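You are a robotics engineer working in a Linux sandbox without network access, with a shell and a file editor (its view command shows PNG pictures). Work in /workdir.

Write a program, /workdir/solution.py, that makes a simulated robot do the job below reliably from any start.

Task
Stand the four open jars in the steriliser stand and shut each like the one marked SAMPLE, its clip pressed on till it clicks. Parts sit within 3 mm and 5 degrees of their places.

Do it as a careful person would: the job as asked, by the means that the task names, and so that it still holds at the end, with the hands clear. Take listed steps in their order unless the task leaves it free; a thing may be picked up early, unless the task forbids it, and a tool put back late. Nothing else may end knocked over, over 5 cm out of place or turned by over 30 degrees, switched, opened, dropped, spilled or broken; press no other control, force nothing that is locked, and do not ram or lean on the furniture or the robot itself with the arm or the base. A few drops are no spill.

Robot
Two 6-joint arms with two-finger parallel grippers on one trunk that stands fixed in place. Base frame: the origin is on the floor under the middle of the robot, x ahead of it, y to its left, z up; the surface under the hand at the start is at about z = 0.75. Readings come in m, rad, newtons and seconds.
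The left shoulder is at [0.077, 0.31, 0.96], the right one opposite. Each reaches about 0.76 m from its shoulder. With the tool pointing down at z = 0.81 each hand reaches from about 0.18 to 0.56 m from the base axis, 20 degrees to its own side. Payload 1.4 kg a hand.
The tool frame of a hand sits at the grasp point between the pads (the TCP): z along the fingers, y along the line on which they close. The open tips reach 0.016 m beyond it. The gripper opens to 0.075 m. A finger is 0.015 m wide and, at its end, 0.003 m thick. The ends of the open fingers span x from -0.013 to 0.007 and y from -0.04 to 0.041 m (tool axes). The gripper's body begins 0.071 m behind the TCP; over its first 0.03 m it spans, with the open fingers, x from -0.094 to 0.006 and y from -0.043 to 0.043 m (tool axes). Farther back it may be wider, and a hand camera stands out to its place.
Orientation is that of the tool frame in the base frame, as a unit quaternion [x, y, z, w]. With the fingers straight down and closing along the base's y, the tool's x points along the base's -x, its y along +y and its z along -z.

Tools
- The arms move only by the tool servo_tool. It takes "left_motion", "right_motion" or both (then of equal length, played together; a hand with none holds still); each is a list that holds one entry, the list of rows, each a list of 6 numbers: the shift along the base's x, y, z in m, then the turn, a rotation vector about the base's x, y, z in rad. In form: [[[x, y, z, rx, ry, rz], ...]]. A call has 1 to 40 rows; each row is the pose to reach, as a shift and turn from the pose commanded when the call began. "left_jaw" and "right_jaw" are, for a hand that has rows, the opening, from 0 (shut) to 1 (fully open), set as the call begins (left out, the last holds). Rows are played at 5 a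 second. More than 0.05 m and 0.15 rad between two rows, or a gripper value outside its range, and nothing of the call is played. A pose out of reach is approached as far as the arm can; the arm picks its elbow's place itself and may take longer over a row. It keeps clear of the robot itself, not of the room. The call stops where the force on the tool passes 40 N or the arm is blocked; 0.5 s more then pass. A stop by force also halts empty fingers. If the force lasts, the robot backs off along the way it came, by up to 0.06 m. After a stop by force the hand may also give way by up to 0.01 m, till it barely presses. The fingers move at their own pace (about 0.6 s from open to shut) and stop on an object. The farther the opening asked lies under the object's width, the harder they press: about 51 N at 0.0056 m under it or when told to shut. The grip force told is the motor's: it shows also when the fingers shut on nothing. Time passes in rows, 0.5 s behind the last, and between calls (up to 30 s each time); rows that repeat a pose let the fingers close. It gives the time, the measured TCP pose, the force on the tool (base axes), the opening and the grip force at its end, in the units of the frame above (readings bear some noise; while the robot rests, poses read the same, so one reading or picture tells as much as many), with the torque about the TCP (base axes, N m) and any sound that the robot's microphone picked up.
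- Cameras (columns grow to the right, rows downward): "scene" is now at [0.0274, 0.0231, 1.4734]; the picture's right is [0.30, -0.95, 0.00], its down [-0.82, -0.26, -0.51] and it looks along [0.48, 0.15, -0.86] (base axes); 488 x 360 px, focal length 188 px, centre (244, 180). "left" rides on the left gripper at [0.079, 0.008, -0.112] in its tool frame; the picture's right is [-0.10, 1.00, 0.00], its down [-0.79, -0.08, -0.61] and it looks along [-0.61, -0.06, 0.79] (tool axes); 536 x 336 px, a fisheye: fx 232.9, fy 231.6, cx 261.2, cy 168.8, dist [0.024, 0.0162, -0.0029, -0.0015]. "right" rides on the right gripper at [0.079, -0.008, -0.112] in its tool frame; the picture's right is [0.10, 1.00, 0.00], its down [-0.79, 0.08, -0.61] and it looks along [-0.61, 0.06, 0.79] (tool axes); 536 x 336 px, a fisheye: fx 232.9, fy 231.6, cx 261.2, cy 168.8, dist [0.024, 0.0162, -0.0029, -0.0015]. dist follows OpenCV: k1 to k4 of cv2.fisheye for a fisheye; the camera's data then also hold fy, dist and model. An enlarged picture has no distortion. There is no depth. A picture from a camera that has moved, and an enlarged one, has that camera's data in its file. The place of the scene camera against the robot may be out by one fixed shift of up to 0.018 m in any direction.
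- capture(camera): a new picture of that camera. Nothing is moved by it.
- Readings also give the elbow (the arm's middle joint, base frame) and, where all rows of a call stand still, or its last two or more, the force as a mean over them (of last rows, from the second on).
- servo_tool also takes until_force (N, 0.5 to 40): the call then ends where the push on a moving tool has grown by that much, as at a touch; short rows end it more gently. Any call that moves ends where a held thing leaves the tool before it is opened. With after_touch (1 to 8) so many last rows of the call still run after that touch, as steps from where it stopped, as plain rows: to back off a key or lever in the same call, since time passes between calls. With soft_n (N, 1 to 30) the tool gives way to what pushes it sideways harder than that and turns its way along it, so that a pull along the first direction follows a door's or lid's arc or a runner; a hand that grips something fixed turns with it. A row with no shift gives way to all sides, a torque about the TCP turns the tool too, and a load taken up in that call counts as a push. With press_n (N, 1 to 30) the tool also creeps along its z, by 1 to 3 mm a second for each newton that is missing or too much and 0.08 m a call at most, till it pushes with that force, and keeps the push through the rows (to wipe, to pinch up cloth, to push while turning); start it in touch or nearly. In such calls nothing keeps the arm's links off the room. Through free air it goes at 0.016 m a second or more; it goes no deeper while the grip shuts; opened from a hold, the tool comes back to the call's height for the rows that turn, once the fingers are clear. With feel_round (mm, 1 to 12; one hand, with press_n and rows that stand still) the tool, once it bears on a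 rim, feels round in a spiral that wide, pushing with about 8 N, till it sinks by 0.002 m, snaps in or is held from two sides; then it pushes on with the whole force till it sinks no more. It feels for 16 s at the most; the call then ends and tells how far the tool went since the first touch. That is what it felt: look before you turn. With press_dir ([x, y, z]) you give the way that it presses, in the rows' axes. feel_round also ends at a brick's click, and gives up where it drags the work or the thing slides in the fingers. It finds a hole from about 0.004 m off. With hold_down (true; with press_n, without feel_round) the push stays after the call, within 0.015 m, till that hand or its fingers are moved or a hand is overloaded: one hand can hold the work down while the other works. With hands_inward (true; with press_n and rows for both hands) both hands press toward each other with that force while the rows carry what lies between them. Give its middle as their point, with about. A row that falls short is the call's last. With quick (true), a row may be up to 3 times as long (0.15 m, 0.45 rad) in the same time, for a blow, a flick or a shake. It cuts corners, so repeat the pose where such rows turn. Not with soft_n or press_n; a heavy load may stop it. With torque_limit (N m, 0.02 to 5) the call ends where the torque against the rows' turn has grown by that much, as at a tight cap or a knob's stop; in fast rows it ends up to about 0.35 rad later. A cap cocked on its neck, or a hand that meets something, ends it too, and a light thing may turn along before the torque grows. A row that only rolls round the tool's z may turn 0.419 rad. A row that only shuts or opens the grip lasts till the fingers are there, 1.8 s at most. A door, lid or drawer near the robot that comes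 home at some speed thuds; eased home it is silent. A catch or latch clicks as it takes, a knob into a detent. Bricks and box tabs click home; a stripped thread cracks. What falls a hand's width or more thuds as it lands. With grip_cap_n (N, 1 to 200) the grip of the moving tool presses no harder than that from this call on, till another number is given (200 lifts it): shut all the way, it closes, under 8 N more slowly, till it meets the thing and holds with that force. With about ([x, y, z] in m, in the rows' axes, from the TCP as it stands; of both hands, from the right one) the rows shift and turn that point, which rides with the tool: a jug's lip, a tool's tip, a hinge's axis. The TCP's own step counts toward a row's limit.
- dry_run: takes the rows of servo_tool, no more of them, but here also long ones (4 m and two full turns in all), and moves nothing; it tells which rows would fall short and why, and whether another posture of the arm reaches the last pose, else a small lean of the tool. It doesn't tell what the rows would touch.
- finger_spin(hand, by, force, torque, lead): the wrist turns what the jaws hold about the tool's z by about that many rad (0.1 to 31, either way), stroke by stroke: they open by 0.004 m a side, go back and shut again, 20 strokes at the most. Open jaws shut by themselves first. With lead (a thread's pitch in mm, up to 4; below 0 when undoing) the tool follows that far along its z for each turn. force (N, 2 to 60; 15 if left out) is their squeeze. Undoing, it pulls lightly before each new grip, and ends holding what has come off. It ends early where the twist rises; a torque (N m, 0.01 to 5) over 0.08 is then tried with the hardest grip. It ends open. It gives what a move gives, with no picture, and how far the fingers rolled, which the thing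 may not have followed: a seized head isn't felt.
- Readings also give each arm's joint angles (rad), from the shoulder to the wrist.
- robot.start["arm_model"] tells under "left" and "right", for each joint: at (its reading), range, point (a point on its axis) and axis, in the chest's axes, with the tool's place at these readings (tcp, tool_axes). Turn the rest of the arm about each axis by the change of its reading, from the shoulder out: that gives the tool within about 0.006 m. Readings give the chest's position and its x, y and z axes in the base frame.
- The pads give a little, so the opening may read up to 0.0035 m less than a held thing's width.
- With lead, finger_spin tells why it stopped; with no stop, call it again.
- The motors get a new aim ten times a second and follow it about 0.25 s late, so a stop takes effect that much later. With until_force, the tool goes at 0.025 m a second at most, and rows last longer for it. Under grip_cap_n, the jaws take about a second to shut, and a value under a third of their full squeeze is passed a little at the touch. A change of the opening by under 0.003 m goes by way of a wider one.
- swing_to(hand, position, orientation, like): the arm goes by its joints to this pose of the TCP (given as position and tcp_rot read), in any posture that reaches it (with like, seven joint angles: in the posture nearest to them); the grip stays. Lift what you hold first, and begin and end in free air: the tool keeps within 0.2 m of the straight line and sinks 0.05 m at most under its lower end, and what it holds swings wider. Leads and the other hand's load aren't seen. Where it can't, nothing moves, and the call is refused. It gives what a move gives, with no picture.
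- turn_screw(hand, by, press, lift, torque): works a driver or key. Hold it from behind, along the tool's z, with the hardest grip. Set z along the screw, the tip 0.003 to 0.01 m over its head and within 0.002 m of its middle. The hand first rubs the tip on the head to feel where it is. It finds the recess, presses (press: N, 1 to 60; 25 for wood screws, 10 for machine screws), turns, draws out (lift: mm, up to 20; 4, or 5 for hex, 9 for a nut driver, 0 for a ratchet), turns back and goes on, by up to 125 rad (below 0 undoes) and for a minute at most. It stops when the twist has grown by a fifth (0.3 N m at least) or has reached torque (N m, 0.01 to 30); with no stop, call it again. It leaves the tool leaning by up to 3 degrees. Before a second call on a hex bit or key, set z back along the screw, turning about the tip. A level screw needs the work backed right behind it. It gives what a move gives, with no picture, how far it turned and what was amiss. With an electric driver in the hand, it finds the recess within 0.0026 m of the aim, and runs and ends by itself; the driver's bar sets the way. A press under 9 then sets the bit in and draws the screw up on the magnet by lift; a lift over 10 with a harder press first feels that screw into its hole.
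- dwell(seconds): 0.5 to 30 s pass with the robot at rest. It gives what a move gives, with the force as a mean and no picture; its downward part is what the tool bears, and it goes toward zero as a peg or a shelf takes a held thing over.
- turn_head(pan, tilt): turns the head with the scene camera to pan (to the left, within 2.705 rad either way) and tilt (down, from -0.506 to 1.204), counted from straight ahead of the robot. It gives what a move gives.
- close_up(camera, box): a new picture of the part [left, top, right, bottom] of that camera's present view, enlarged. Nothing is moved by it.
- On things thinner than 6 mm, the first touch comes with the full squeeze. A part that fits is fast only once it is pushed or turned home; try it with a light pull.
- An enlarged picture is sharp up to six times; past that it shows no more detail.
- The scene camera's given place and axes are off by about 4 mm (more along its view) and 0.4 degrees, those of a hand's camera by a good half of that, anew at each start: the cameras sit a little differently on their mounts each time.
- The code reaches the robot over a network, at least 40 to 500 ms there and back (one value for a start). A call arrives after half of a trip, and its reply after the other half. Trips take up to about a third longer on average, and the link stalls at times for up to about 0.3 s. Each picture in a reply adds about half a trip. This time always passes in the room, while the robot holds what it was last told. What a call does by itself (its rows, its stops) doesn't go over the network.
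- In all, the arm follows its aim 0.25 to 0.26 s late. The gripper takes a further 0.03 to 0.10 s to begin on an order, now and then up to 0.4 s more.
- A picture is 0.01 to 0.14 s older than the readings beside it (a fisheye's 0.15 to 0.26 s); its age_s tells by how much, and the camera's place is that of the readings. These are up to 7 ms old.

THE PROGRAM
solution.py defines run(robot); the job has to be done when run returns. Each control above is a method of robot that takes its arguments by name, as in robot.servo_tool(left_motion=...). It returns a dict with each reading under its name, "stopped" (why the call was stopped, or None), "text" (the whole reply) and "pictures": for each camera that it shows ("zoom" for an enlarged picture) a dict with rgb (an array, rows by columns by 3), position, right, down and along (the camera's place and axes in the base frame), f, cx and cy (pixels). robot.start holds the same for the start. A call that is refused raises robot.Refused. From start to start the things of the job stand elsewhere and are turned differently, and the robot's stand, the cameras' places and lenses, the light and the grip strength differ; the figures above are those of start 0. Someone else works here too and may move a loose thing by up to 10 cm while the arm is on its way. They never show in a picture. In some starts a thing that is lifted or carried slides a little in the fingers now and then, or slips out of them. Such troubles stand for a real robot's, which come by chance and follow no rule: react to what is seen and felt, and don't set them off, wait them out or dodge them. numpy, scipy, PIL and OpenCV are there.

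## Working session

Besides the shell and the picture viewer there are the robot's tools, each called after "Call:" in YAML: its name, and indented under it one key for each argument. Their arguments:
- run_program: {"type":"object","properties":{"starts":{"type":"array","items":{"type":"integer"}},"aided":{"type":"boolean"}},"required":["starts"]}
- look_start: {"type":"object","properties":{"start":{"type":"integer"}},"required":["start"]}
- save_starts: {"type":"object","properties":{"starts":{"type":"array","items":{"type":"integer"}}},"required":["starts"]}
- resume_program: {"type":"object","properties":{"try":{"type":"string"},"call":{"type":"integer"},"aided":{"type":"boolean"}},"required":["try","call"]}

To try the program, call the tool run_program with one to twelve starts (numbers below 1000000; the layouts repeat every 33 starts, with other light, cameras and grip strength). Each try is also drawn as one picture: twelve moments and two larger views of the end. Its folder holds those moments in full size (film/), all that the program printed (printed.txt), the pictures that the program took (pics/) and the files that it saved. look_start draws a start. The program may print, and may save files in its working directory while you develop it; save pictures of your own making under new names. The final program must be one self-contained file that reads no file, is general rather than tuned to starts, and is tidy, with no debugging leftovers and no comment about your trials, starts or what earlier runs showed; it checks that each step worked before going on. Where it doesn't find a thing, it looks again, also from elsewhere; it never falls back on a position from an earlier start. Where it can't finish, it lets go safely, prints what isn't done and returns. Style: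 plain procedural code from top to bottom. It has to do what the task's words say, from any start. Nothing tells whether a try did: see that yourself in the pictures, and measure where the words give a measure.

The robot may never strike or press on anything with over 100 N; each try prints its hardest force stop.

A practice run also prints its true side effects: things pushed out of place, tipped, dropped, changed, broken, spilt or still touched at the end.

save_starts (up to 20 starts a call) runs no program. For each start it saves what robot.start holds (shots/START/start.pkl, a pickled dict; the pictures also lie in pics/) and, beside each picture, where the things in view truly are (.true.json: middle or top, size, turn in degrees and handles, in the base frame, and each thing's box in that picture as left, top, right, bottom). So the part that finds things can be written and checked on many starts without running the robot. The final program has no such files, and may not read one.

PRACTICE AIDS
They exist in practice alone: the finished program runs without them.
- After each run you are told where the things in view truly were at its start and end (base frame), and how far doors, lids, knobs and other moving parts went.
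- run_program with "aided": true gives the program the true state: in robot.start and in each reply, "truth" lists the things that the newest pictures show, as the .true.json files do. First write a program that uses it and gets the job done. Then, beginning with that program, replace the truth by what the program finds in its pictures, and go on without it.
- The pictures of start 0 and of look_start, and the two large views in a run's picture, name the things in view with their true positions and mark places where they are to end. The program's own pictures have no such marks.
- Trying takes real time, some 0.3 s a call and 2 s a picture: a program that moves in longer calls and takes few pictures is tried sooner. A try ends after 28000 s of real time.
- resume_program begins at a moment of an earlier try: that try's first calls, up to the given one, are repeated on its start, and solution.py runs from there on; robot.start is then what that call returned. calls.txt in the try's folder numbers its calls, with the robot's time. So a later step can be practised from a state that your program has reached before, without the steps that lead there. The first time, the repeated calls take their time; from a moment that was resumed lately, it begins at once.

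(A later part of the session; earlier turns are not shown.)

```bash
cd /workdir && sed -n 560,1060p solution.py
```

```text
def hand_points(opening):
    """Points on the fingers, the palm, the wrist and the camera, in the tool frame."""
    palm = [(x, y, -0.062) for x in (-0.094, -0.069, -0.044, -0.019, 0.006) for y in (-0.045, -0.015, 0.015, 0.045)]
    body = [(x, y, -0.088) for x in (-0.094, -0.069, -0.044, -0.019, 0.006) for y in (-0.043, 0.043)]
    wrist = [(-0.044 + x, y, z) for x, y in ((-0.031, 0), (0, -0.031), (0, 0.031), (0.031, -0.02), (0.031, 0.02))
             for z in (-0.115, -0.15, -0.24)]
    camera = [(x, y, z) for x, z in ((0.068, -0.118), (0.085, -0.1), (0.11, -0.118)) for y in (-0.024, 0, 0.024)]
    return np.r_[finger_points(opening, 1), finger_points(opening, -1), palm, body, wrist, camera]


def cells_of(points):
    cells = np.rint((points[..., :2] - [MAP_X[0], MAP_Y[0]]) / CELL).astype(int)
    return np.clip(cells, 0, [len(MAP_X) - 1, len(MAP_Y) - 1])


def height_at(heights, points):
    cells = cells_of(points)
    return heights[cells[..., 0], cells[..., 1]]


def add_block(heights, points):
    """Raise the height map to the top of these points, all over their outline."""
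    block = np.zeros_like(heights)
    cv2.fillConvexPoly(block, cv2.convexHull(cells_of(points)[:, ::-1].astype(np.int32)), points[:, 2].max())
    np.maximum(heights, block, out=heights)


def widened(heights, margin):
    size = 2 * round(margin / CELL) + 1
    return cv2.dilate(heights, cv2.getStructuringElement(cv2.MORPH_ELLIPSE, (size, size)))


def travel(robot, arm, goal, heights, load=np.zeros((0, 3)), opening=None):
    """Rise, cross over everything in the height map and come down at the goal joints; False if that fails."""
    line = np.linspace(arm["joints"], goal, int(np.abs(goal - arm["joints"]).max() / 0.05) + 2)
    poses = np.array([tool_pose(arm, joints) for joints in line])
    points = moved(poses, np.r_[hand_points(FULL_OPENING), load])
    climb = (height_at(widened(heights, 0.034), points) + CLEARANCE - points[..., 2]).max(axis=1)
    poses[:, 2, 3] = np.maximum(poses[:, 2, 3], (poses[:, 2, 3] + climb).max())
    path = np.clip(joints_for(arm, poses, STRETCHED), JOINT_LOW, JOINT_HIGH)
    if np.abs(path[0] - arm["joints"]).max() > 0.01 and not play(robot, arm, legs_between(arm, arm["joints"], path[0])):
        return False
    if not play(robot, arm, leg(arm, arm["command"], path, 6), opening):
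        return False
    anchor(robot, arm, arm["command"])
    return arrive(robot, arm, goal)


def park(robot, arm, heights):
    """Take the hand to the side, out of the scene camera's view and the other arm's way."""
    pose = shift(0.18, 0.48 * arm["side"], 1.0) @ turn("z", arm["side"]) @ DOWN
    for _ in range(4):
        if np.linalg.norm(step_between(tool_pose(arm), pose)[:3]) < 0.05:
            break
        travel(robot, arm, joints_for(arm, pose[None])[0], heights)


# ---------------------------------------------------------------- calibration on the stand

HOLE_PITCH = 0.01194
CUP_PLACES = [(x, y) for x in (0.048, -0.048) for y in (0.048, -0.048)]
PLATE_SHAPE = turned_shape([(0, -3), (108, -3), (108, 0), (0, 0)], facets=96)
STAND_SHAPE = np.concatenate([PLATE_SHAPE] + [SHAPES["cup"] + np.r_[place, np.zeros(13)] for place in CUP_PLACES])
FINGERTIP_OUTLINE = np.array([(6, 7.5, -10), (6, 5.8, 0), (6, 3, 15), (6, 0, 15), (-4.5, 0, 15), (-13, 0, 6),
                              (-19, 0, -2), (-25.5, 0, -12)])


def find_holes(camera, stand, reach):
    """The places of small round dark spots at the level of the stand's plate, in the stand's frame."""
    fine = 0.0005
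    axis = np.arange(-reach, reach, fine)
    grey = camera["rgb"].astype(np.float32).mean(axis=2)
    top = cv2.GaussianBlur(sample(grey, project(camera, moved(stand, level_grid(axis, axis, 0.0)))), (0, 0), 1)
    ground = cv2.morphologyEx(top, cv2.MORPH_CLOSE, cv2.getStructuringElement(cv2.MORPH_ELLIPSE, (17, 17)))
    dark = 1 - top / (ground + 1)
    _, labels, boxes, _ = cv2.connectedComponentsWithStats((dark > 0.25).astype(np.uint8))
    spots = []
    for label, (left, up, width, height, area) in enumerate(boxes):
        if 20 < area < 130 and area > 0.62 * width * height and max(width, height) < 1.45 * min(width, height):
            window = np.s_[up:up + height, left:left + width]
            weights = (labels[window] == label) * np.clip(dark[window] - 0.25, 0, 0.2)
            spots.append((np.mgrid[window] * weights).sum(axis=(1, 2)) / weights.sum())
    return np.reshape(spots, (-1, 2)) * fine - reach


def number_holes(spots):
    """Grid numbers for the spots, counted from one in their midst, and which spots lie on the grid."""
    distances, neighbours = cKDTree(spots).query(spots, 5)
    regular = (np.abs(distances[:, 1:] / HOLE_PITCH - 1) < 0.25).all(axis=1)
    if regular.sum() < 4:
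        return spots, np.zeros(len(spots), bool)
    away = np.linalg.norm(spots - np.median(spots[regular], axis=0), axis=1)
    first = np.argmin(np.where(regular, away, np.inf))
    links = (spots[neighbours[first, 1:]] - spots[first]) @ [1, 1j]
    numbers = (spots - spots[first]) @ [1, 1j] / (links**4).mean()**0.25
    numbers, away = np.c_[numbers.real, numbers.imag], np.linalg.norm(spots - spots[first], axis=1)
    for radius, slack in ((0.022, 0.3), (0.035, 0.2), (0.05, 0.15), (0.08, 0.12), (0.2, 0.1), (0.2, 0.06)):
        good = (away < radius) & (np.abs(numbers - np.rint(numbers)).max(axis=1) < slack)
        mapping = cv2.findHomography(spots[good], np.rint(numbers[good]))[0] if good.sum() > 4 else None
        if mapping is None:
            return spots, np.zeros(len(spots), bool)
        numbers = cv2.perspectiveTransform(spots[None], mapping)[0]
    return np.rint(numbers), good


def sight_stand(camera, stand):
    """The camera's pose in the stand's frame, from the holes and the cups; None if they don't show."""
    spots = find_holes(camera, stand, 0.15)
    numbers, good = number_holes(spots) if len(spots) >= 30 else (spots, np.zeros(0, bool))
    if good.sum() < 30:
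        return None
    pixels = project(camera, moved(stand, np.c_[spots[good], np.zeros(good.sum())]))
    numbers = numbers[good] + np.rint((spots[good] / HOLE_PITCH - numbers[good]).mean(axis=0))
    holes, rough = np.c_[numbers * HOLE_PITCH, np.zeros(len(numbers))], np.linalg.inv(stand) @ camera["pose"]
    solution = least_squares(lambda step: (project(dict(camera, pose=as_pose(step) @ rough), holes) - pixels).ravel(),
                             np.zeros(6), loss="cauchy", f_scale=0.2, x_scale=0.01)
    seen, cover = dict(camera, pose=as_pose(solution.x) @ rough), np.zeros(camera["rgb"].shape[:2], bool)
    middles = [shift(i * HOLE_PITCH, j * HOLE_PITCH) for i in range(-5, 6) for j in range(-5, 6)]
    supports = [edge_support(seen, STAND_SHAPE, middle, cover, slack=1.5) for middle in middles]
    return np.linalg.inv(middles[np.argmax(supports)]) @ seen["pose"] if max(supports) > 0.4 else None


def stand_by_holes(camera, stand):
    """The stand's pose as a few of its holes show it, if that is within half their pitch; else None."""
    spots = find_holes(camera, stand, 0.105)
    if len(spots) < 8:
        return None
    phase = np.angle(np.exp(2j * np.pi * spots / HOLE_PITCH).mean(axis=0)) / (2 * np.pi)
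    holes = np.c_[np.rint(spots / HOLE_PITCH - phase) * HOLE_PITCH, np.zeros(len(spots))]
    pixels = project(camera, moved(stand, np.c_[spots, np.zeros(len(spots))]))
    spread = np.array([0.01, 0.01, 0.006, 0.007, 0.007, 0.007])

    def errors(values):
        return np.r_[(project(camera, moved(stand @ as_pose(values * spread), holes)) - pixels).ravel() / 0.3, values]

    solution = least_squares(errors, np.r_[phase * HOLE_PITCH, np.zeros(4)] / spread, loss="cauchy")
    matched = np.abs(solution.fun[:-6]).reshape(-1, 2).max(axis=1) < 3
    step = solution.x * spread
    step[:2] -= np.rint(step[:2] / HOLE_PITCH) * HOLE_PITCH
    return stand @ as_pose(step) if matched.sum() >= max(8, 0.6 * len(spots)) else None


def tints(camera):
    """How much redder than green and how much greener than blue each pixel is."""
    logs = np.log(cv2.GaussianBlur(camera["rgb"].astype(np.float32), (0, 0), 1) + 12)
    return logs[..., :2] - logs[..., 1:]


def colour_cast(camera, stand):
    """The tints that a camera gives to the stand's grey steel, where that is neither dark nor burnt out."""
    line = np.linspace(-0.1, 0.1, 100)
    steel = project(camera, moved(stand, np.r_[np.outer(line, [1, 0, 0]), np.outer(line, [0, 1, 0])]))
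    ranked = np.argsort(np.abs(sample(camera["rgb"], steel[None])[0].mean(axis=1) - 170))
    return np.median(sample(tints(camera), steel[None, ranked[:100]])[0], axis=0)


def viewpoints(arm, point):
    """Joints from which the hand camera sees a point well, each unlike those before it."""
    way = point - arm["base"]
    facing = shift(*arm["base"][:2]) @ turn("z", np.arctan2(way[1], way[0]))
    poses = np.array([facing @ shift(out, aside, z) @ turn("z", heading) @ turn("y", -lean) @ DOWN
                      for out in np.arange(0.22, 0.66, 0.04) for aside in (-0.1, 0, 0.1) for z in (0.93, 0.99)
                      for heading in (-0.7, -0.35, 0, 0.35, 0.7) for lean in (-0.3, 0, 0.3, 0.55, 0.75)])
    joints, cameras = joints_for(arm, poses), poses @ arm["mount"]
    sight = point - cameras[:, :3, 3]
    local = np.einsum("nij,ni->nj", cameras[:, :3, :3], unit(sight))
    good = ((room_in_joints(joints) > 0.15) & (unit(sight)[:, 2] < -0.55) & (np.linalg.norm(sight, axis=1) < 0.42)
            & (np.abs(local[:, 0]) < 0.25) & (local[:, 1] < -0.1) & (local[:, 1] > -0.45) & (poses[:, 0, 3] > 0.27))
    if not good.any():
        return []
    joints = joints[good]
    chosen = [joints[np.argmin(np.linalg.norm(joints - np.median(joints, axis=0), axis=1))]]
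    for _ in range(9):
        chosen.append(joints[np.argmax(cKDTree(chosen).query(joints)[0])])
    return chosen


def fit_arm(arm, stand, views, mount):
    """Set the arm's joint offsets, origin and camera mount so that they explain its views of the stand."""
    spread = np.array([8, 5, 5, 35, 35, 35, 18, 15, 3, 0.4, 0.4, 0.4, 4, 4, 4]) / 1000

    def errors(values):
        arm["offsets"], arm["origin"], step = np.split(values * spread, [6, 9])
        arm["mount"] = as_pose(step) @ mount
        misses = [step_between(stand, tool_pose(arm, joints) @ arm["mount"] @ np.linalg.inv(seen))
                  for joints, seen in views]
        return np.r_[(np.array(misses) / [6e-4, 6e-4, 8e-4, 2e-3, 2e-3, 2e-3]).ravel(), values]

    errors(least_squares(errors, np.zeros(15), loss="soft_l1", f_scale=3).x)


def mount_by_fingertips(robot, arm):
    """The hand camera's pose in the tool frame, from where it sees the open fingers; None if it doesn't."""
    camera = dict(hand_view(robot, arm, tool_pose(arm)[:3, 3], 0.058), pose=arm["mount"])
    outline = FINGERTIP_OUTLINE + [0, arm["opening"] * 500, 0]
    shape = np.r_[outline_shape(outline), outline_shape(outline * [1, -1, 1])]
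    fingers, support = fit_shape(camera, shape, np.eye(4), np.eye(4), [0.003, 0.003, 0.004, 0, 0, 0])
    return np.linalg.inv(fingers) @ arm["mount"] if support > 0.65 else None


def calibrate(robot, arm, stand, heights):
    """Find where the arm truly stands against its readings; False if it cannot see enough for that."""
    mount, views = None, []
    for joints in viewpoints(arm, stand[:3, 3]):
        travel(robot, arm, joints, heights, opening=FULL_OPENING)
        if mount is None:
            mount = mount_by_fingertips(robot, arm)
        camera = hand_view(robot, arm, stand[:3, 3], 0.125)
        seen = sight_stand(camera, stand)
        if seen is not None:
            views.append((arm["joints"], seen))
            arm["cast"] = colour_cast(dict(camera, pose=stand @ seen), stand)
        if views and mount is not None:
            fit_arm(arm, stand, views, mount)
            if len(views) >= 5:
                break
    return mount is not None and len(views) >= 3


# ---------------------------------------------------------------- finding things

SURVEY_FOCAL = 800
WORK_MIDDLE = np.array([0.43, 0.1, BOARD])
NEAREST, FARTHEST = 0.17, 0.765
BOARD_HALF = (0.165, 0.43)
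RACK_TOP = BOARD + 0.014
EVERY_YAW = np.radians(np.arange(0, 360, 15))
QUARTERS = np.array([turn("z", yaw) for yaw in EVERY_YAW[::6]])
# The ways a thing can rest: its turn from upright, the height of its landmark, the yaws that differ,
# and by how many steps its coloured patch may then be off the landmark.
RESTS = {
    "sample": [(0, 0.113, EVERY_YAW[:12], 0)],
    "clip": [(0, 0.036, EVERY_YAW[:12], 0), (np.pi / 2, 0.008, EVERY_YAW, 0), (np.pi, 0.006, EVERY_YAW[:12], 0)],
    "ring": [(0, 0.0015, EVERY_YAW, 0), (0.44, 0.014, EVERY_YAW, 1)],
    "lid": [(0, 0.008, [0], 0), (0.42, 0.014, [0, np.pi], 0)],
    "jar": [(0, 0.036, [0], 4), (np.radians(88), 0.028, EVERY_YAW, 1)],
}
# The landmark is the middle of a thing's coloured patch: its height in the thing, and the patch's radii.
LANDMARKS = {"sample": (0.0897, 0, 0.008), "clip": (0.036, 0, 0.008), "ring": (0.0015, 0.022, 0.029),
             "lid": (0.008, 0, 0.024), "jar": (0.036, 0, 0.028)}
LEAST_COLOUR = {"sample": 0.12, "clip": 0.04, "ring": 0.12, "lid": 0.3, "jar": 0.12}
LEAST_SUPPORT = {"sample": 0.38, "clip": 0.5, "ring": 0.62, "lid": 0.35, "jar": 0.48}


def overview(robot, scene):
    """One sharp picture of the whole work area, put together from six enlarged ones."""
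    size = np.array(scene["rgb"].shape[1::-1])
    half = size / 2 * scene["f"] / SURVEY_FOCAL
    middle = project(scene, WORK_MIDDLE)
    tiles = [close_up(robot, "scene", scene, scene["pose"], middle + half * [i, j] * 0.98, half)
             for i in (-2, 0, 2) for j in (-1, 1)]
    return stitched(tiles)


def stitched(tiles):
    """One camera from enlarged pictures that share a pose and a focal length."""
    size = np.array(tiles[0]["rgb"].shape[1::-1])
    centres = np.array([tile["centre"] / tile["f"] * SURVEY_FOCAL for tile in tiles])
    centre = centres.max(axis=0)
    width, height = np.ceil(centre - centres.min(axis=0) + size).astype(int)
    pixels = np.dstack(np.meshgrid(np.arange(width), np.arange(height))) + 0.5
    total, weights = np.zeros((height, width, 3)), np.zeros((height, width, 1))
    for tile in tiles:
        inside = (pixels - centre) / SURVEY_FOCAL * tile["f"] + tile["centre"]
        weight = np.maximum(np.minimum(inside, size - inside).min(axis=2, keepdims=True), 1e-3)
        total += sample(tile["rgb"], inside) * weight
        weights += weight
    return {"pose": tiles[0]["pose"], "f": SURVEY_FOCAL, "centre": centre, "rgb": (total / weights).astype(np.float32)}


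def from_above(camera, image, height):
    """An image of the camera, laid out like the height map on the level at this height."""
    return sample(image.astype(np.float32), project(camera, level_grid(MAP_X, MAP_Y, height)))


def colour_masks(camera, cast):
    red, yellow = np.moveaxis(tints(camera) - cast, 2, 0)
    grey = cv2.GaussianBlur(camera["rgb"].astype(np.float32).mean(axis=2), (0, 0), 1)
    mottled = (np.hypot(*np.gradient(np.log(grey + 25))) > 0.04) & (red > 0.1)
    knob = (red < -0.07) & (yellow < -0.17) & (red + yellow < -0.34)
    return {"sample": knob, "clip": knob, "ring": (red > 0.5) & (yellow > 0.3),
            "lid": (red < -0.04) & (np.abs(yellow - 0.09) < 0.13) & (grey < 225), "jar": (red > 0.4) | mottled}


def box_corners(half_x, half_y, low, high):
    return np.array([(x, y, z) for x in (-half_x, half_x) for y in (-half_y, half_y) for z in (low, high)])


ROBOT_SLAB = level_grid(np.linspace(-0.01, 0.16, 18), np.linspace(-0.46, 0.46, 47), 0.866).reshape(-1, 3)


def find_board(camera, stand):
    """The pose of the board's top: the rectangle that is least yellow against the table round it."""
    yellow, best = from_above(camera, tints(camera)[..., 1], BOARD), (-np.inf, None)
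    offsets = level_grid(np.arange(-100, 101) * CELL, np.arange(-230, 231) * CELL, 0.0)
    for yaw in np.radians(np.arange(-4, 4.1, 0.5)):
        outside = (np.abs(moved(turn("z", -yaw), offsets)[..., :2]) - BOARD_HALF).max(axis=-1)
        scores = cv2.filter2D(yellow, -1, np.clip(outside / CELL, -1, 1) * (np.abs(outside) < 0.012))
        scores[np.abs(MAP_X - stand[0, 3]) > 0.15] = scores[:, np.abs(MAP_Y - stand[1, 3]) > 0.2] = -np.inf
        i, j = np.unravel_index(np.argmax(scores), scores.shape)
        best = max(best, (scores[i, j], shift(MAP_X[i], MAP_Y[j], BOARD) @ turn("z", yaw)), key=lambda pair: pair[0])
    return best[1]


def silhouettes(camera, clouds):
    """The pixels that the hulls of these clouds of points hide."""
    cover = np.zeros(camera["rgb"].shape[:2], np.uint8)
    for points in clouds:
        ahead = points[unit(points - camera["pose"][:3, 3]) @ camera["pose"][:3, 2] > 0.2]
        if len(ahead):
            cv2.fillConvexPoly(cover, cv2.convexHull(project(camera, ahead).astype(np.int32)), 1)
    return cv2.dilate(cover, np.ones((5, 5))) > 0


def points_of(thing):
    return moved(thing["pose"], SHAPES[thing["kind"]][:, :3])


def landmark(thing):
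    return moved(thing["pose"], [[0, 0, LANDMARKS[thing["kind"]][0]]])[0]


def is_among(thing, others, distance):
    return any(np.linalg.norm(landmark(thing) - landmark(other)) < distance
               for other in others if other["kind"] == thing["kind"])


def in_front(camera, clouds, point):
    """The clouds of points that stand nearer to the camera than this point."""
    foot = camera["pose"][:2, 3]
    distance = np.linalg.norm(point[:2] - foot)
    return [cloud for cloud in clouds if np.linalg.norm(cloud[:, :2].mean(axis=0) - foot) < distance]


def patches(camera, mask, kind):
    """The pixels at which a mask looks most like the coloured patch of this kind, best first."""
    _, inner, outer = LANDMARKS[kind]
    height = BOARD + RESTS[kind][-1][1]
    away = np.hypot(*np.mgrid[-15:16, -15:16]) * CELL
    kernel = ((away >= inner) & (away <= outer)).astype(np.float32)
    scores = cv2.filter2D(from_above(camera, np.pad(mask[1:-1, 1:-1], 1), height), -1, kernel / kernel.sum())
    scores = cv2.GaussianBlur(scores, (0, 0), 0.6 * (outer - inner) / CELL / 2)
    scores[(MAP_X < NEAREST) | (MAP_X > FARTHEST)] = scores[:, np.abs(MAP_Y - WORK_MIDDLE[1]) > 0.6] = 0
    cells = np.argwhere((scores == widened(scores, 0.024)) & (scores > LEAST_COLOUR[kind]))
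    cells = cells[np.argsort(-scores[tuple(cells.T)])][:9]
    return project(camera, np.c_[MAP_X[cells[:, 0]], MAP_Y[cells[:, 1]], np.full(len(cells), height)])


def refit(camera, thing, reach, cover, tilt=0.1):
    """The thing as the picture shows it, looked for within about this reach of where it is thought to be."""
    pose, support = fit_shape(camera, SHAPES[thing["kind"]], thing["pose"], shift(*landmark(thing)),
                              [reach, reach, reach * 0.7, tilt, tilt, 0.1], cover)
    return dict(thing, pose=pose, support=support)


def floor_under(camera, pixel, height, ground):
    """The level of the ground on which a landmark of this height rests, if the pixel shows it."""
    levels = np.arange(0.86, TABLE - 0.002, -0.001)
    places = on_level(camera, np.tile(pixel, (len(levels), 1)), levels[:, None] + height)
    return levels[np.argmax(height_at(ground, places) >= levels - 0.0005)]


def slid(camera, thing, lift):
    """The thing moved along its line of sight till it is this much higher."""
    ray = camera["pose"][:3, 3] - landmark(thing)
    return dict(thing, pose=shift(*ray / ray[2] * lift) @ thing["pose"])


def recognise(camera, kind, pixel, grounds, cover):
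    """The thing of this kind that best explains the picture round a coloured patch, on any of the grounds."""
    fits = []
    for tilt, height, yaws, count in RESTS[kind]:
        steps = np.arange(-count, count + 1) * (0.011 if tilt else 0.006)
        for floor in {floor_under(camera, pixel, height, ground) for ground in grounds}:
            place = on_level(camera, pixel[None], floor + height)[0]
            poses = [shift(*place + [x, y, 0]) @ turn("z", yaw) @ turn("y", tilt) @ shift(z=-LANDMARKS[kind][0])
                     for yaw in yaws for x, y in product(steps, steps)]
            poses.sort(key=lambda pose: -edge_support(camera, SHAPES[kind], pose, cover, slack=2.5))
            fits += [refit(camera, {"kind": kind, "pose": pose}, 0.004, cover) for pose in poses[:3]]
    thing = max(fits, key=lambda thing: thing["support"])
    return slid(camera, thing, max(sunk_by(thing, grounds[0], 0.03), 0))


def rough_stand(camera):
    """A first guess at the stand's pose, from where the picture shows a regular grid of holes."""
    spots = find_holes(camera, shift(*WORK_MIDDLE[:2], PLATE), 0.33)
    if len(spots) < 30:
        return None
    distances, neighbours = cKDTree(spots).query(spots, 3)
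    regular = (np.abs(distances[:, 1:] / HOLE_PITCH - 1) < 0.15).all(axis=1)
    if regular.sum() < 15:
        return None
    links = (spots[neighbours[regular, 1]] - spots[regular]) @ [1, 1j]
    middle = WORK_MIDDLE[:2] + np.median(spots[regular], axis=0)
    return shift(*middle, PLATE) @ turn("z", np.angle((links**4).sum()) / 4)


def level(pose, height):
    """The pose set upright at this height."""
    return shift(*pose[:2, 3], height) @ turn("z", np.arctan2(pose[1, 0], pose[0, 0]))


def first_look(robot):
    """The scene camera, the stand and the board, placed so that they agree; None if the stand doesn't show."""
    for pan in (0.0, 0.3, -0.3):
        robot.turn_head(pan=pan, tilt=1.03)
        scene = camera_of(robot.capture(camera="scene")["pictures"]["scene"])
        view = overview(robot, scene)
        stand = rough_stand(view)
        seen = None if stand is None else sight_stand(scene_view(robot, scene, stand[:3, 3], 1100), stand)
        if seen is not None:
            stand = level(scene["pose"] @ np.linalg.inv(seen), PLATE)
            scene["pose"] = view["pose"] = stand @ seen
            return {"scene": scene, "cast": colour_cast(view, stand), "stand": stand, "board": find_board(view, stand),
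                    "fixtures": {}, "things": [], "stacks": [[] for _ in CUP_PLACES], "disproved": [],
                    "lost": WORK_MIDDLE, "unfound": 0}
    return None


def follow_stand(world, view):
    """Note where the stand is now, and its stacks with it, for it is loose."""
    rough = rough_stand(view)
    seen = None if rough is None else sight_stand(view, rough)
    if seen is not None:
        stand = level(view["pose"] @ np.linalg.inv(seen), PLATE)
        stand = max((stand @ quarter for quarter in QUARTERS), key=lambda pose: pose[:3, 0] @ world["stand"][:3, 0])
        for part in sum(world["stacks"], []):
            part["pose"] = stand @ np.linalg.inv(world["stand"]) @ part["pose"]
        world["stand"] = stand


def ground_of(world, blocks=()):
    """The height map of the table, the board and the stand's plate, with these blocks on them."""
    heights = np.full((len(MAP_X), len(MAP_Y)), TABLE, np.float32)
    board, plate = moved(world["board"], box_corners(*BOARD_HALF, 0, 0)), moved(world["stand"], PLATE_SHAPE[:, :3])
    for block in (board, plate, *blocks):
        add_block(heights, block)
    return heights


def sunk_by(thing, ground, limit):
    """How far a thing would have to rise to rest on the ground; 0 if that is beyond the limit either way."""
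    points = points_of(thing)
    depth = (-height_at(widened(-ground, 0.004), points) - points[:, 2]).max()
    return depth if abs(depth) < limit else 0.0


def blocks_of(world, without):
    """The fixtures, the stand's cups and handles and all things but these, each as a cloud of points."""
    blocks = list(world["fixtures"].values())
    for corner in world["stand"] @ QUARTERS:
        blocks += [moved(corner @ shift(*CUP_PLACES[0]), SHAPES["cup"][:, :3]),
                   moved(corner @ shift(x=0.103), box_corners(0.009, 0.024, 0, 0.04))]
    return blocks + [points_of(thing) for thing in sum(world["stacks"], world["things"])
                     if not any(thing is other for other in without)]


def heights_of(world, without=()):
    """The height map of everything that is known, but for these things."""
    return ground_of(world, [ROBOT_SLAB + [0.01, 0, 0], *blocks_of(world, without)])


def grounds_of(world):
    """The height maps of what a loose thing may lie on: with the fixtures, with the stacks too, and with neither."""
    return [ground_of(world, blocks) for blocks in (world["fixtures"].values(), blocks_of(world, world["things"]), ())]


def loose_parts(world):
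    return [thing for thing in world["things"] if thing["kind"] != "sample"]


def wanted(world, kind):
    """How many things of this kind are still to be found; one that the fingers missed twice doesn't count."""
    known = sum(thing["kind"] == kind and thing["missed"] < 2 for thing in sum(world["stacks"], world["things"]))
    return max((1 if kind == "sample" else len(CUP_PLACES)) - known, 0)


def note_fixtures(world, camera):
    """Take the block under the sample and the rack under a row of rings into the height map."""
    fixtures = world["fixtures"]
    for thing in world["things"]:
        if thing["kind"] == "sample":
            fixtures["block"] = moved(shift(*thing["pose"][:2, 3]), box_corners(0.042, 0.042, BOARD, 0.786))
    rings = [thing for thing in world["things"] if thing["kind"] == "ring"]
    if len(rings) > 2 and "rack" not in fixtures:
        racked = [slid(camera, ring, RACK_TOP - ring["pose"][2, 3]) for ring in rings]
        places = moved(np.linalg.inv(world["board"]), [landmark(ring) for ring in racked])
        in_row = np.abs(places[:, 1] - np.median(places[:, 1])) < 0.012
        if in_row.sum() > 2:
            fixtures["rack"] = moved(world["board"] @ shift(y=np.median(places[:, 1])),
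                                     box_corners(BOARD_HALF[0], 0.018, 0, RACK_TOP - BOARD))
            for index in np.flatnonzero(in_row):
                rings[index]["pose"] = racked[index]["pose"]


def find_things(world, camera, cast, hidden=()):
    """Add to the world the things that it lacks and the picture shows, but for what has been disproved."""
    masks = colour_masks(camera, cast)
    for kind in RESTS:
        if wanted(world, kind) > 0:
```

```bash
cd /workdir && sed -n 1060,1440p solution.py
```

```text
        if wanted(world, kind) > 0:
            known, fixtures = [*map(points_of, sum(world["stacks"], world["things"]))], world["fixtures"].values()
            mask = masks[kind] & ~silhouettes(camera, [*hidden, *known, *(fixtures if kind == "jar" else [])])
            grounds, found = grounds_of(world), []
            for pixel in patches(camera, mask, kind):
                nearer = in_front(camera, known, on_level(camera, pixel[None], BOARD)[0])
                found.append(recognise(camera, kind, pixel, grounds, silhouettes(camera, [*hidden, *nearer])))
            found.sort(key=lambda thing: -thing["support"] - 0.2 * mask[silhouettes(camera, [points_of(thing)])].mean())
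            for thing in found:
                new = not (is_among(thing, world["things"], 0.025) or is_among(thing, world["disproved"], 0.012))
                likely = thing["support"] > LEAST_SUPPORT[kind] and landmark(thing)[0] < FARTHEST
                if wanted(world, kind) > 0 and likely and new:
                    world["things"].append(dict(thing, missed=0, doubtful=thing["support"] < LEAST_SUPPORT[kind] + 0.1))
            note_fixtures(world, camera)


# ---------------------------------------------------------------- choosing holds

HOVER = 0.04
EXTRA_MOVE = 4.0
SHOULDER_ROOM = 0.068
RAIL_OFFSET = 0.013


def holds(place, pinch, width, leans, spins=EVERY_YAW, twist=0.0, room=0.02, **traits):
    """Ways to hold a part: the point of the tool that pinch gives for each lean comes to this place in the part.
    Each has the tool's pose in the part's frame for all the spins that come to the same. The traits are
    play: how far from the width the fingers may come to rest;
    thin: whether the fingertips have to touch what the part lies on;
    slews: the yaws and tilts by which a light part may be taken askew, for the fingers to turn it square;
    upright: whether the hold only works on a part that stands;
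    seats: whether the camera measures the part well enough in it to seat it. The others serve to fetch it."""
    return [{"pinch": shift(*pinch(lean)), "width": width, "opening": min(width + room, FULL_OPENING), "spins": spins,
             "tools": np.array([turn("z", spin) @ shift(*place) @ turn("y", -lean) @ turn("z", twist) @ DOWN
                                @ np.linalg.inv(shift(*pinch(lean))) for spin in spins]),
             "cost": 0.0, "play": 0.003, "thin": False, "slews": [(0, 0)], "upright": False, "seats": False, **traits}
            for lean in np.radians(leans)]


def pad(depth):
    return lambda lean: (0, 0, depth)


def fingertip(lean):
    """The point level with the lowest corner of a leaning finger, a little way in from that corner."""
    x = 0.003 * np.tanh(4 * lean)
    return x, 0, 0.015 + (0.006 - abs(x)) * np.tan(abs(lean))


LEANS = [*range(-30, 40, 5), *range(40, 66, 2)]
FAR_LEANS = range(36, 66, 2)
ALONG, ACROSS = (0, np.pi), (np.pi / 2, -np.pi / 2)
FINE_YAWS = np.radians(np.arange(0, 360, 5))
OFF_TAB = np.radians(np.arange(30, 331, 6))
SLANTS = np.radians([32, 49, -32, -49])
SLEWS = [(0, 0), (0.26, 0), (-0.26, 0)]
TIPPED = [(yaw, tilt) for yaw, _ in SLEWS for tilt in (0, 0.45, -0.45, 0.55, -0.55, 0.65, -0.65)]
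KNOB = {"slews": SLEWS, "upright": True}
# The dearer holds turn a part over, take a far one by its near edge, or twist the hand to keep its camera up.
HOLDS = {
    "jar": [*holds((0, 0, 0.0605), pad(0.007), 0.057, LEANS, seats=True),
            *holds((0, 0, 0.036), pad(0.004), 0.055, range(-140, 141, 10), cost=1, seats=True),
            *holds((0, 0, 0.014), pad(0.008), 0.053, range(110, 146, 5), cost=3)],
    "ring": [hold for side in (1, -1) for hold in holds((0, 0.0257 * side, 0), fingertip, 0.0052, LEANS,
                                                        OFF_TAB - side * np.pi / 2, room=0.012, thin=True, seats=True)],
    "lid": [*holds((0, 0, 0.0095), pad(0.01), 0.057, LEANS, seats=True),
            *holds((-0.006, 0, 0.01), pad(0.013), 0.056, FAR_LEANS[:8], cost=2),
            *holds((-0.011, 0, 0.01), pad(0.013), 0.055, FAR_LEANS[4:8], FINE_YAWS, cost=8)],
    "clip": [*holds((0, 0, 0.0385), pad(0.01), 0.017, LEANS[:19], ALONG, seats=True, **KNOB),
             *holds((0, 0, 0.0385), pad(0.01), 0.017, LEANS[19:], ALONG, **KNOB),
             *holds((0, 0, 0.037), pad(0.01), 0.015, LEANS, ACROSS, cost=0.5, **KNOB),
             *holds((0, 0, 0.018), pad(0.0105), 0.066, range(-180, 180, 10), ALONG, cost=2, play=0.006, slews=SLEWS),
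             *holds((-0.004, 0, 0.0385), pad(0.013), 0.017, FAR_LEANS, ALONG, cost=3, **KNOB),
             *holds((-0.024, 0, 0.027), pad(0.01), 0.0155, FAR_LEANS, ACROSS, cost=3, **KNOB),
             *(hold for slant in SLANTS for hold in holds((0, 0, 0.0385), pad(0.01), 0.022, LEANS[6::2],
                                                          slant + ALONG, cost=3, upright=True)),
             *(hold for twist in ACROSS for hold in holds((0, 0, 0.035), pad(0.009), 0.012, [90], ALONG, twist, 0.04,
                                                          cost=5, slews=TIPPED))],
}
# A lid that no hold reaches is dragged over the table, with the shut fingertips on its top.
DRAGS = [hold for inset, cost in ((0, 1), (0.008, 0), (0.016, 4)) for twist in (0, *ACROSS)
         for hold in holds((-inset, 0, 0.021), pad(0.016), 0.0, range(20, 66, 5), FINE_YAWS, twist, 0.0, cost=cost)]


def margins_of(heights):
    """The height map widened by the room that a hand must have, and by the room that it should have."""
    return widened(heights, 0.004), widened(heights, 0.012)


def tool_costs(arm, tools, opening, margins):
    """How awkward each pose of the tool is; infinite where it is out of reach or the hand would hit something."""
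    costs = np.full(len(tools), np.inf)
    near = np.linalg.norm(tools[:, :2, 3] - arm["base"][:2], axis=1) < 0.75
    chosen = np.flatnonzero(near & (tools[:, 2, 2] < -0.4))
    if len(chosen) == 0:
        return costs
    joints = joints_for(arm, tools[chosen])
    room = np.minimum(room_in_joints(joints), room_in_joints(joints_for(arm, shift(z=HOVER) @ tools[chosen])))
    chosen, joints, room = chosen[room > 0.06], joints[room > 0.06], room[room > 0.06]
    hand, sight = hand_points(opening), moved(tools[chosen], np.linspace([0.03, 0, 0], arm["mount"][:3, 3], 6)[1:-1])
    points = moved(tools[chosen], hand)
    tight, loose = (points[..., 2] - height_at(heights, points) for heights in margins)
    cramped = (loose < np.clip(-hand[:, 2] * 0.2, -0.002, 0.012)).any(axis=1)
    blind = np.sqrt((sight[..., 2] + 0.012 < height_at(margins[0], sight)).sum(axis=1))
    lean = np.arccos(np.clip(-tools[chosen, 2, 2], -1, 1))
    awkward = (lean / 0.6)**2 + (joints[:, 4] / 0.7)**2 + (joints[:, 5] / 1.3)**2 + np.maximum(0.25 - room, 0) * 10
    for miss in arm["misses"]:
        awkward += 2 * np.exp(-((joints - miss)**2).sum(axis=1) / 0.1)
    from_shoulder = np.linalg.norm(points[..., :2] - arm["base"][:2], axis=2).min(axis=1)
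    free = (tight.min(axis=1) > -0.002) & (from_shoulder > SHOULDER_ROOM)
    costs[chosen] = np.where(free, awkward + 2 * cramped + 4 * blind, np.inf)
    return costs


def hold_costs(arm, hold, poses, margins):
    """How awkward a hold is for each of these poses of a part (rows) in each of its spins (columns)."""
    costs = tool_costs(arm, (poses[:, None] @ hold["tools"]).reshape(-1, 4, 4), hold["opening"], margins)
    costs = costs.reshape(len(poses), len(hold["tools"])) + hold["cost"] / 2
    return np.where(hold["upright"] & (poses[:, 2, 2:3] < 0.7), np.inf, costs)


def cost_table(arms, kind, poses, margins):
    """The least cost for each of these poses of a part (rows) with each arm and hold (columns)."""
    return np.array([hold_costs(arm, hold, poses, margins).min(axis=1) for arm in arms for hold in HOLDS[kind]]).T


def rail_costs(hold, pose):
    """How badly the inner fingertip misses the rails of the rack in each spin of a hold on a ring.
    Between the rails the fingers would grip the rack, and outside them they would tip the ring.
    Of the fingertip's middle and its lowest corner, the one that is farther out counts."""
    points = [(x, side * hold["opening"] / 2, 0.015) for side in (1, -1) for x in (0, 2 * hold["pinch"][0, 3])]
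    aside = np.abs(moved(pose @ hold["tools"], points)[..., 1] - pose[1, 3]).reshape(-1, 2, 2).max(axis=2).min(axis=1)
    return ((aside - RAIL_OFFSET) / 0.002)**2


def best_grip(arm, hold, pose, margins):
    """The cost of taking a part with this hold, the tool's pose for it, and the part's pose in the fingers."""
    pinch = shift(*(hold["tools"][0] @ hold["pinch"])[:3, 3])
    pivot = shift(*(pose @ pinch)[:3, 3])
    slewed = np.array([about(pivot, "z", yaw) @ pose @ about(pinch, "y", tilt) for yaw, tilt in hold["slews"]])
    costs = hold_costs(arm, hold, slewed, margins) + (np.square(hold["slews"]) @ [11, 2])[:, None]
    if hold["thin"]:
        costs += np.minimum(rail_costs(hold, pose), 3)
    slew, spin = np.unravel_index(np.argmin(costs), costs.shape)
    tool = hold["tools"][spin]
    return costs[slew, spin], slewed[slew] @ tool, np.linalg.inv(tool)


def taking_costs(arms, thing, margins):
    return np.array([best_grip(arm, hold, thing["pose"], margins)[0] for arm in arms for hold in HOLDS[thing["kind"]]])


def resting_poses(world, thing, heights):
    """Poses on free spots of the board in which a part can wait for another hold or the other hand."""
    kind = thing["kind"]
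    spots = moved(world["board"], level_grid(np.arange(-0.12, 0.13, 0.03), np.arange(-0.36, 0.37, 0.03), 0.0))
    spots = spots[height_at(widened(heights, 0.05), spots) < BOARD + 0.001]
    rests = RESTS[kind][:2 if kind == "clip" or kind == "jar" and thing["pose"][2, 2] < 0.7 else 1]
    return np.array([shift(*place) @ shift(z=height) @ turn("z", yaw) @ turn("y", tilt) @ shift(z=-LANDMARKS[kind][0])
                     for tilt, height, yaws, _ in rests for yaw in (yaws[:1] if kind == "ring" else yaws)
                     for place in spots]).reshape(-1, 4, 4)


def first_move(arms, thing, taking, poses, table, onward, detours):
    """The first move on a thing's cheapest way. The table tells the costs of holding it at each pose (row),
    and onward what it costs to leave it there; so many times it may be put down on the way."""
    for _ in range(detours):
        onward = np.minimum(onward, (table + (table + onward[:, None]).min(axis=0)).min(axis=1) + EXTRA_MOVE)
    totals = taking + table + onward[:, None]
    row, column = np.unravel_index(np.argmin(totals), totals.shape)
    arm, hold = divmod(column, len(HOLDS[thing["kind"]]))
    return {"cost": totals[row, column] + 3 * thing["missed"], "least": taking.min(), "thing": thing, "arm": arms[arm],
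            "hold": HOLDS[thing["kind"]][hold], "goal": poses[row], "stack": None, "row": row}


def seat_poses(world, cup, kind):
    """The poses in which the next part may sit on a stack; a clip keeps clear of the ring's tab."""
    stack = world["stacks"][cup]
    seat = shift(*(stack[0]["pose"] if stack else world["stand"] @ shift(*CUP_PLACES[cup]))[:2, 3], PLATE + SEATS[kind])
    poses = np.array([seat @ turn("z", yaw) for yaw in (EVERY_YAW[:12] if kind == "clip" else [0])])
    return poses[np.abs(poses[:, :3, 1] @ stack[1]["pose"][:3, 0]) < 0.8] if kind == "clip" else poses


def strays_at(world, cup):
    """The loose things that lie on a cup or its stack, the topmost first."""
    centre = (world["stand"] @ shift(*CUP_PLACES[cup]))[:2, 3]
    strays = [thing for thing in world["things"]
              if np.linalg.norm(points_of(thing)[:, :2] - centre, axis=1).min() < 0.03]
    return sorted(strays, key=lambda thing: -landmark(thing)[2])


def plan_seating(arms, world, cup, kind):
    """The next move that brings a part of this kind to this cup; None if there is no way."""
    seats, strays = seat_poses(world, cup, kind), strays_at(world, cup)
    if len(strays) > 1 or strays and strays[0]["kind"] != kind:
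        return plan_fetching(arms, world, strays[0])
    seating = 1.5 * cost_table(arms, kind, seats, margins_of(heights_of(world, world["stacks"][cup] + strays)))
    seating[:, [not hold["seats"] for _ in arms for hold in HOLDS[kind]]] = np.inf
    for detours in (0, 3):
        moves = []
        for thing in strays or [thing for thing in world["things"] if thing["kind"] == kind]:
            heights = heights_of(world, [thing])
            margins = margins_of(heights)
            rests = resting_poses(world, thing, heights) if detours else seats[:0]
            table = np.r_[seating, cost_table(arms, kind, rests, margins)]
            onward = np.r_[np.zeros(len(seats)), np.full(len(rests), np.inf)]
            taking = taking_costs(arms, thing, margins)
            moves.append(first_move(arms, thing, taking, np.r_[seats, rests], table, onward, detours))
        moves = [move for move in moves if np.isfinite(move["cost"])]
        move = min(moves, key=lambda move: move["cost"] - move["least"], default=None)
        if move and move["cost"] - move["least"] < seating.min() + EXTRA_MOVE:
            break
    return dict(move, stack=world["stacks"][cup]) if move and move["row"] < len(seats) else move


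def with_full_stacks(world, heights):
    heights = heights.copy()
    for place in CUP_PLACES:
        add_block(heights, moved(world["stand"] @ shift(*place), SHAPES["sample"][:, :3]))
    return heights


def plan_dragging(arms, world, lid):
    """The move that drags a lid over level ground toward where a hold reaches it; None if there is none."""
    heights, pose, moves = heights_of(world, [lid]), lid["pose"], []
    margins, rim = margins_of(heights), points_of(lid)[::5]
    touches = [(*best_grip(arm, hold, pose, margins)[:2], arm, hold) for arm, hold in product(arms, DRAGS)]
    for way in (turn("z", yaw)[:3, 0] for yaw in EVERY_YAW):
        lengths = np.arange(0.02, 0.12, 0.01)
        clear = height_at(heights, rim + np.outer(lengths, way)[:, None]).max(axis=1) < landmark(lid)[2]
        lengths = lengths[np.cumprod(clear) > 0]
        goals = np.reshape([shift(*way * length) @ pose for length in lengths], (-1, 4, 4))
        onward = cost_table(arms, "lid", goals, margins).min(axis=1) + 50 * lengths
        if np.isfinite(onward).any():
            stroke = shift(*way * min(lengths[np.argmin(onward)], 0.04))
            moves += [{"cost": cost + tool_costs(arm, (stroke @ tool)[None], 0.0, margins)[0] + 2 * onward.min(),
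                       "thing": lid, "arm": arm, "hold": hold, "goal": stroke @ pose, "stack": None}
                      for cost, tool, arm, hold in touches if np.isfinite(cost)]
    return min((move for move in moves if np.isfinite(move["cost"])), key=lambda move: move["cost"], default=None)


def plan_fetching(arms, world, thing):
    """The next move that brings a thing to a free spot where the hands get at it well; None if there is none."""
    heights = heights_of(world, [thing])
    margins, rests = margins_of(with_full_stacks(world, heights)), resting_poses(world, thing, heights)
    rests = rests[np.linalg.norm(rests[:, :2, 3] - thing["pose"][:2, 3], axis=1) > 0.07]
    if len(rests) == 0:
        return None
    table = cost_table(arms, thing["kind"], rests, margins)
    onward = np.minimum(table.reshape(len(rests), len(arms), -1).min(axis=2), EXTRA_MOVE).sum(axis=1)
    onward[rests[:, 2, 2] < 0.7] = np.inf
    move = first_move(arms, thing, taking_costs(arms, thing, margins_of(heights)), rests, table, onward, 3)
    if np.isfinite(move["cost"]):
        return move
    return plan_dragging(arms, world, thing) if thing["kind"] == "lid" else None


def plan_clearing(arms, world, thing):
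    """The next move that fetches a thing, or else a neighbour that may be in the way; None if there is none."""
    near = [other for other in loose_parts(world) if is_near(other["pose"], thing["pose"], 0.09, np.inf)]
    near.sort(key=lambda other: np.linalg.norm(landmark(other) - landmark(thing)))
    return next(filter(None, (plan_fetching(arms, world, other) for other in near)), None)


def will_be_shut_in(arms, world, thing):
    """Whether a thing will be out of reach once the stand is full, or much harder to get at than before."""
    heights = heights_of(world, world["things"])
    now = taking_costs(arms, thing, margins_of(heights)).min()
    return taking_costs(arms, thing, margins_of(with_full_stacks(world, heights))).min() >= now + 2.5


# ---------------------------------------------------------------- taking and putting down

WEIGHTS = {"jar": 1.5, "ring": 0.0, "lid": 0.3, "clip": 0.1}
# How far over its seat each part begins to slip over or into what is below it, and how far aside it may be there.
ENTRIES = {"jar": 0.022, "ring": 0.0095, "lid": 0.0065, "clip": 0.029}
LEEWAYS = {"jar": 0.0025, "ring": 0.0012, "lid": 0.0018, "clip": 0.0018}
LEAST_CLOSE_SUPPORT = {"jar": 0.36, "ring": 0.5, "lid": 0.36, "clip": 0.38}
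OFF_CENTRE = 0.0017
DRAG_FORCE = 3.0


def finger_clouds(arm):
    return [moved(tool_pose(arm), finger_points(arm["opening"], side)) for side in (1, -1)]


def spot(camera, world, arm, thing, reach):
    """Note the thing's pose as this hand picture shows it; False if it isn't within a few times this reach."""
    kind, cover = thing["kind"], silhouettes(camera, [*finger_clouds(arm), ROBOT_SLAB])
    seen = refit(camera, thing, reach, cover)
    others = [refit(camera, thing, 2 * reach, cover, 0.2)]
    if seen["support"] < LEAST_CLOSE_SUPPORT[kind] + 0.15:
        others.append(recognise(camera, kind, project(camera, landmark(thing)), grounds_of(world), cover))
    for other in others:
        lead = 0.04 + 2 * np.linalg.norm(landmark(other) - landmark(thing))
        seen = other if other["support"] > seen["support"] + lead else seen
    if seen["support"] < LEAST_CLOSE_SUPPORT[kind]:
        return False
    thing.update(pose=seen["pose"], support=0.0, doubtful=False)
    world["things"] = [other for other in world["things"] if other is thing or not is_among(other, [thing], 0.02)]
    return True


def confirm(robot, world, arm, thing, reach):
    """Look at a thing with the hand camera from where that is, and forget the thing if it isn't there."""
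    if spot(hand_view(robot, arm, landmark(thing), 0.06), world, arm, thing, reach):
        return True
    forget(world, thing)
    return False


def is_near(pose, other, distance, angle):
    step = step_between(pose, other)
    return np.linalg.norm(step[:3]) < distance and np.linalg.norm(step[3:]) < angle


def is_within(miss, aside, height):
    return np.linalg.norm(miss[:2]) < aside and abs(miss[2]) < height


def holding(arm):
    """Whether there is something between the fingers, which have been told to shut."""
    return arm["opening"] > 0.002


def forget(world, thing):
    world["things"] = [other for other in world["things"] if other is not thing]
    world["lost"] = landmark(thing)


def let_go(robot, arm, hold, height):
    set_jaws(robot, arm, hold["opening"])
    arm["tip"], arm["load"] = np.eye(4), 0.0
    rise(robot, arm, height)


def reach_for(robot, world, arm, thing, hold):
    """Look at a thing from close by and bring the fingers into this hold on it.
    Gives the thing's pose in the tool frame then; None if they don't get there."""
    margins, above = margins_of(heights_of(world, [thing])), 0.002
    for attempt in range(5):
        cost, planned, in_hand = best_grip(arm, hold, thing["pose"], margins)
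        hover = max(0.035, points_of(thing)[:, 2].max() - moved(planned, hand_points(0))[:, 2].min() + 0.018)
        if not (np.isfinite(cost)
                and travel(robot, arm, aim_over(arm, planned, hover), heights_of(world), opening=hold["opening"])):
            return None
        before = thing["pose"]
        if not confirm(robot, world, arm, thing, 0.005):
            world["disproved"].append(thing)
            return None
        trim = shift(z=sunk_by(thing, grounds_of(world)[0], 0.008))
        thing["pose"], arm["origin"] = trim @ thing["pose"], arm["origin"] + trim[:3, 3]
        tool = thing["pose"] @ np.linalg.inv(before) @ planned
        if is_near(trim @ planned, tool, 0.005, 0.07 + 0.03 * attempt):
            miss = creep(robot, arm, shift(z=0.004 * hold["thin"]) @ tool, 0.0015, above)
            if hold["thin"] and is_within(miss, 0.003, 0.004):
                miss = creep(robot, arm, shift(z=-0.0015) @ tool, 0.005, 0.001, tries=2) + [0, 0, 0.0015]
            if is_within(miss, 0.0035, 0.003 + 0.001 * attempt):
                return shift(*miss @ tool[:3, :3] * [1, 0, 1]) @ in_hand
            above += 0.001
            rise(robot, arm, hover)
    return None


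def take(robot, world, arm, thing, hold):
    """Grip a thing and lift it; False if it isn't in the fingers then."""
    thing["missed"] += 1
    in_hand = reach_for(robot, world, arm, thing, hold)
    if in_hand is None:
        return False
    gripped = set_jaws(robot, arm, 0) and abs(arm["opening"] - hold["width"]) < hold["play"]
    if gripped:
        arm["tip"], arm["load"] = in_hand, WEIGHTS[thing["kind"]]
        rise(robot, arm, 0.03)
        gripped = holding(arm)
    if gripped:
        thing["missed"] = 0
    else:
        let_go(robot, arm, hold, 0.04)
        confirm(robot, world, arm, thing, 0.005)
    return gripped
```

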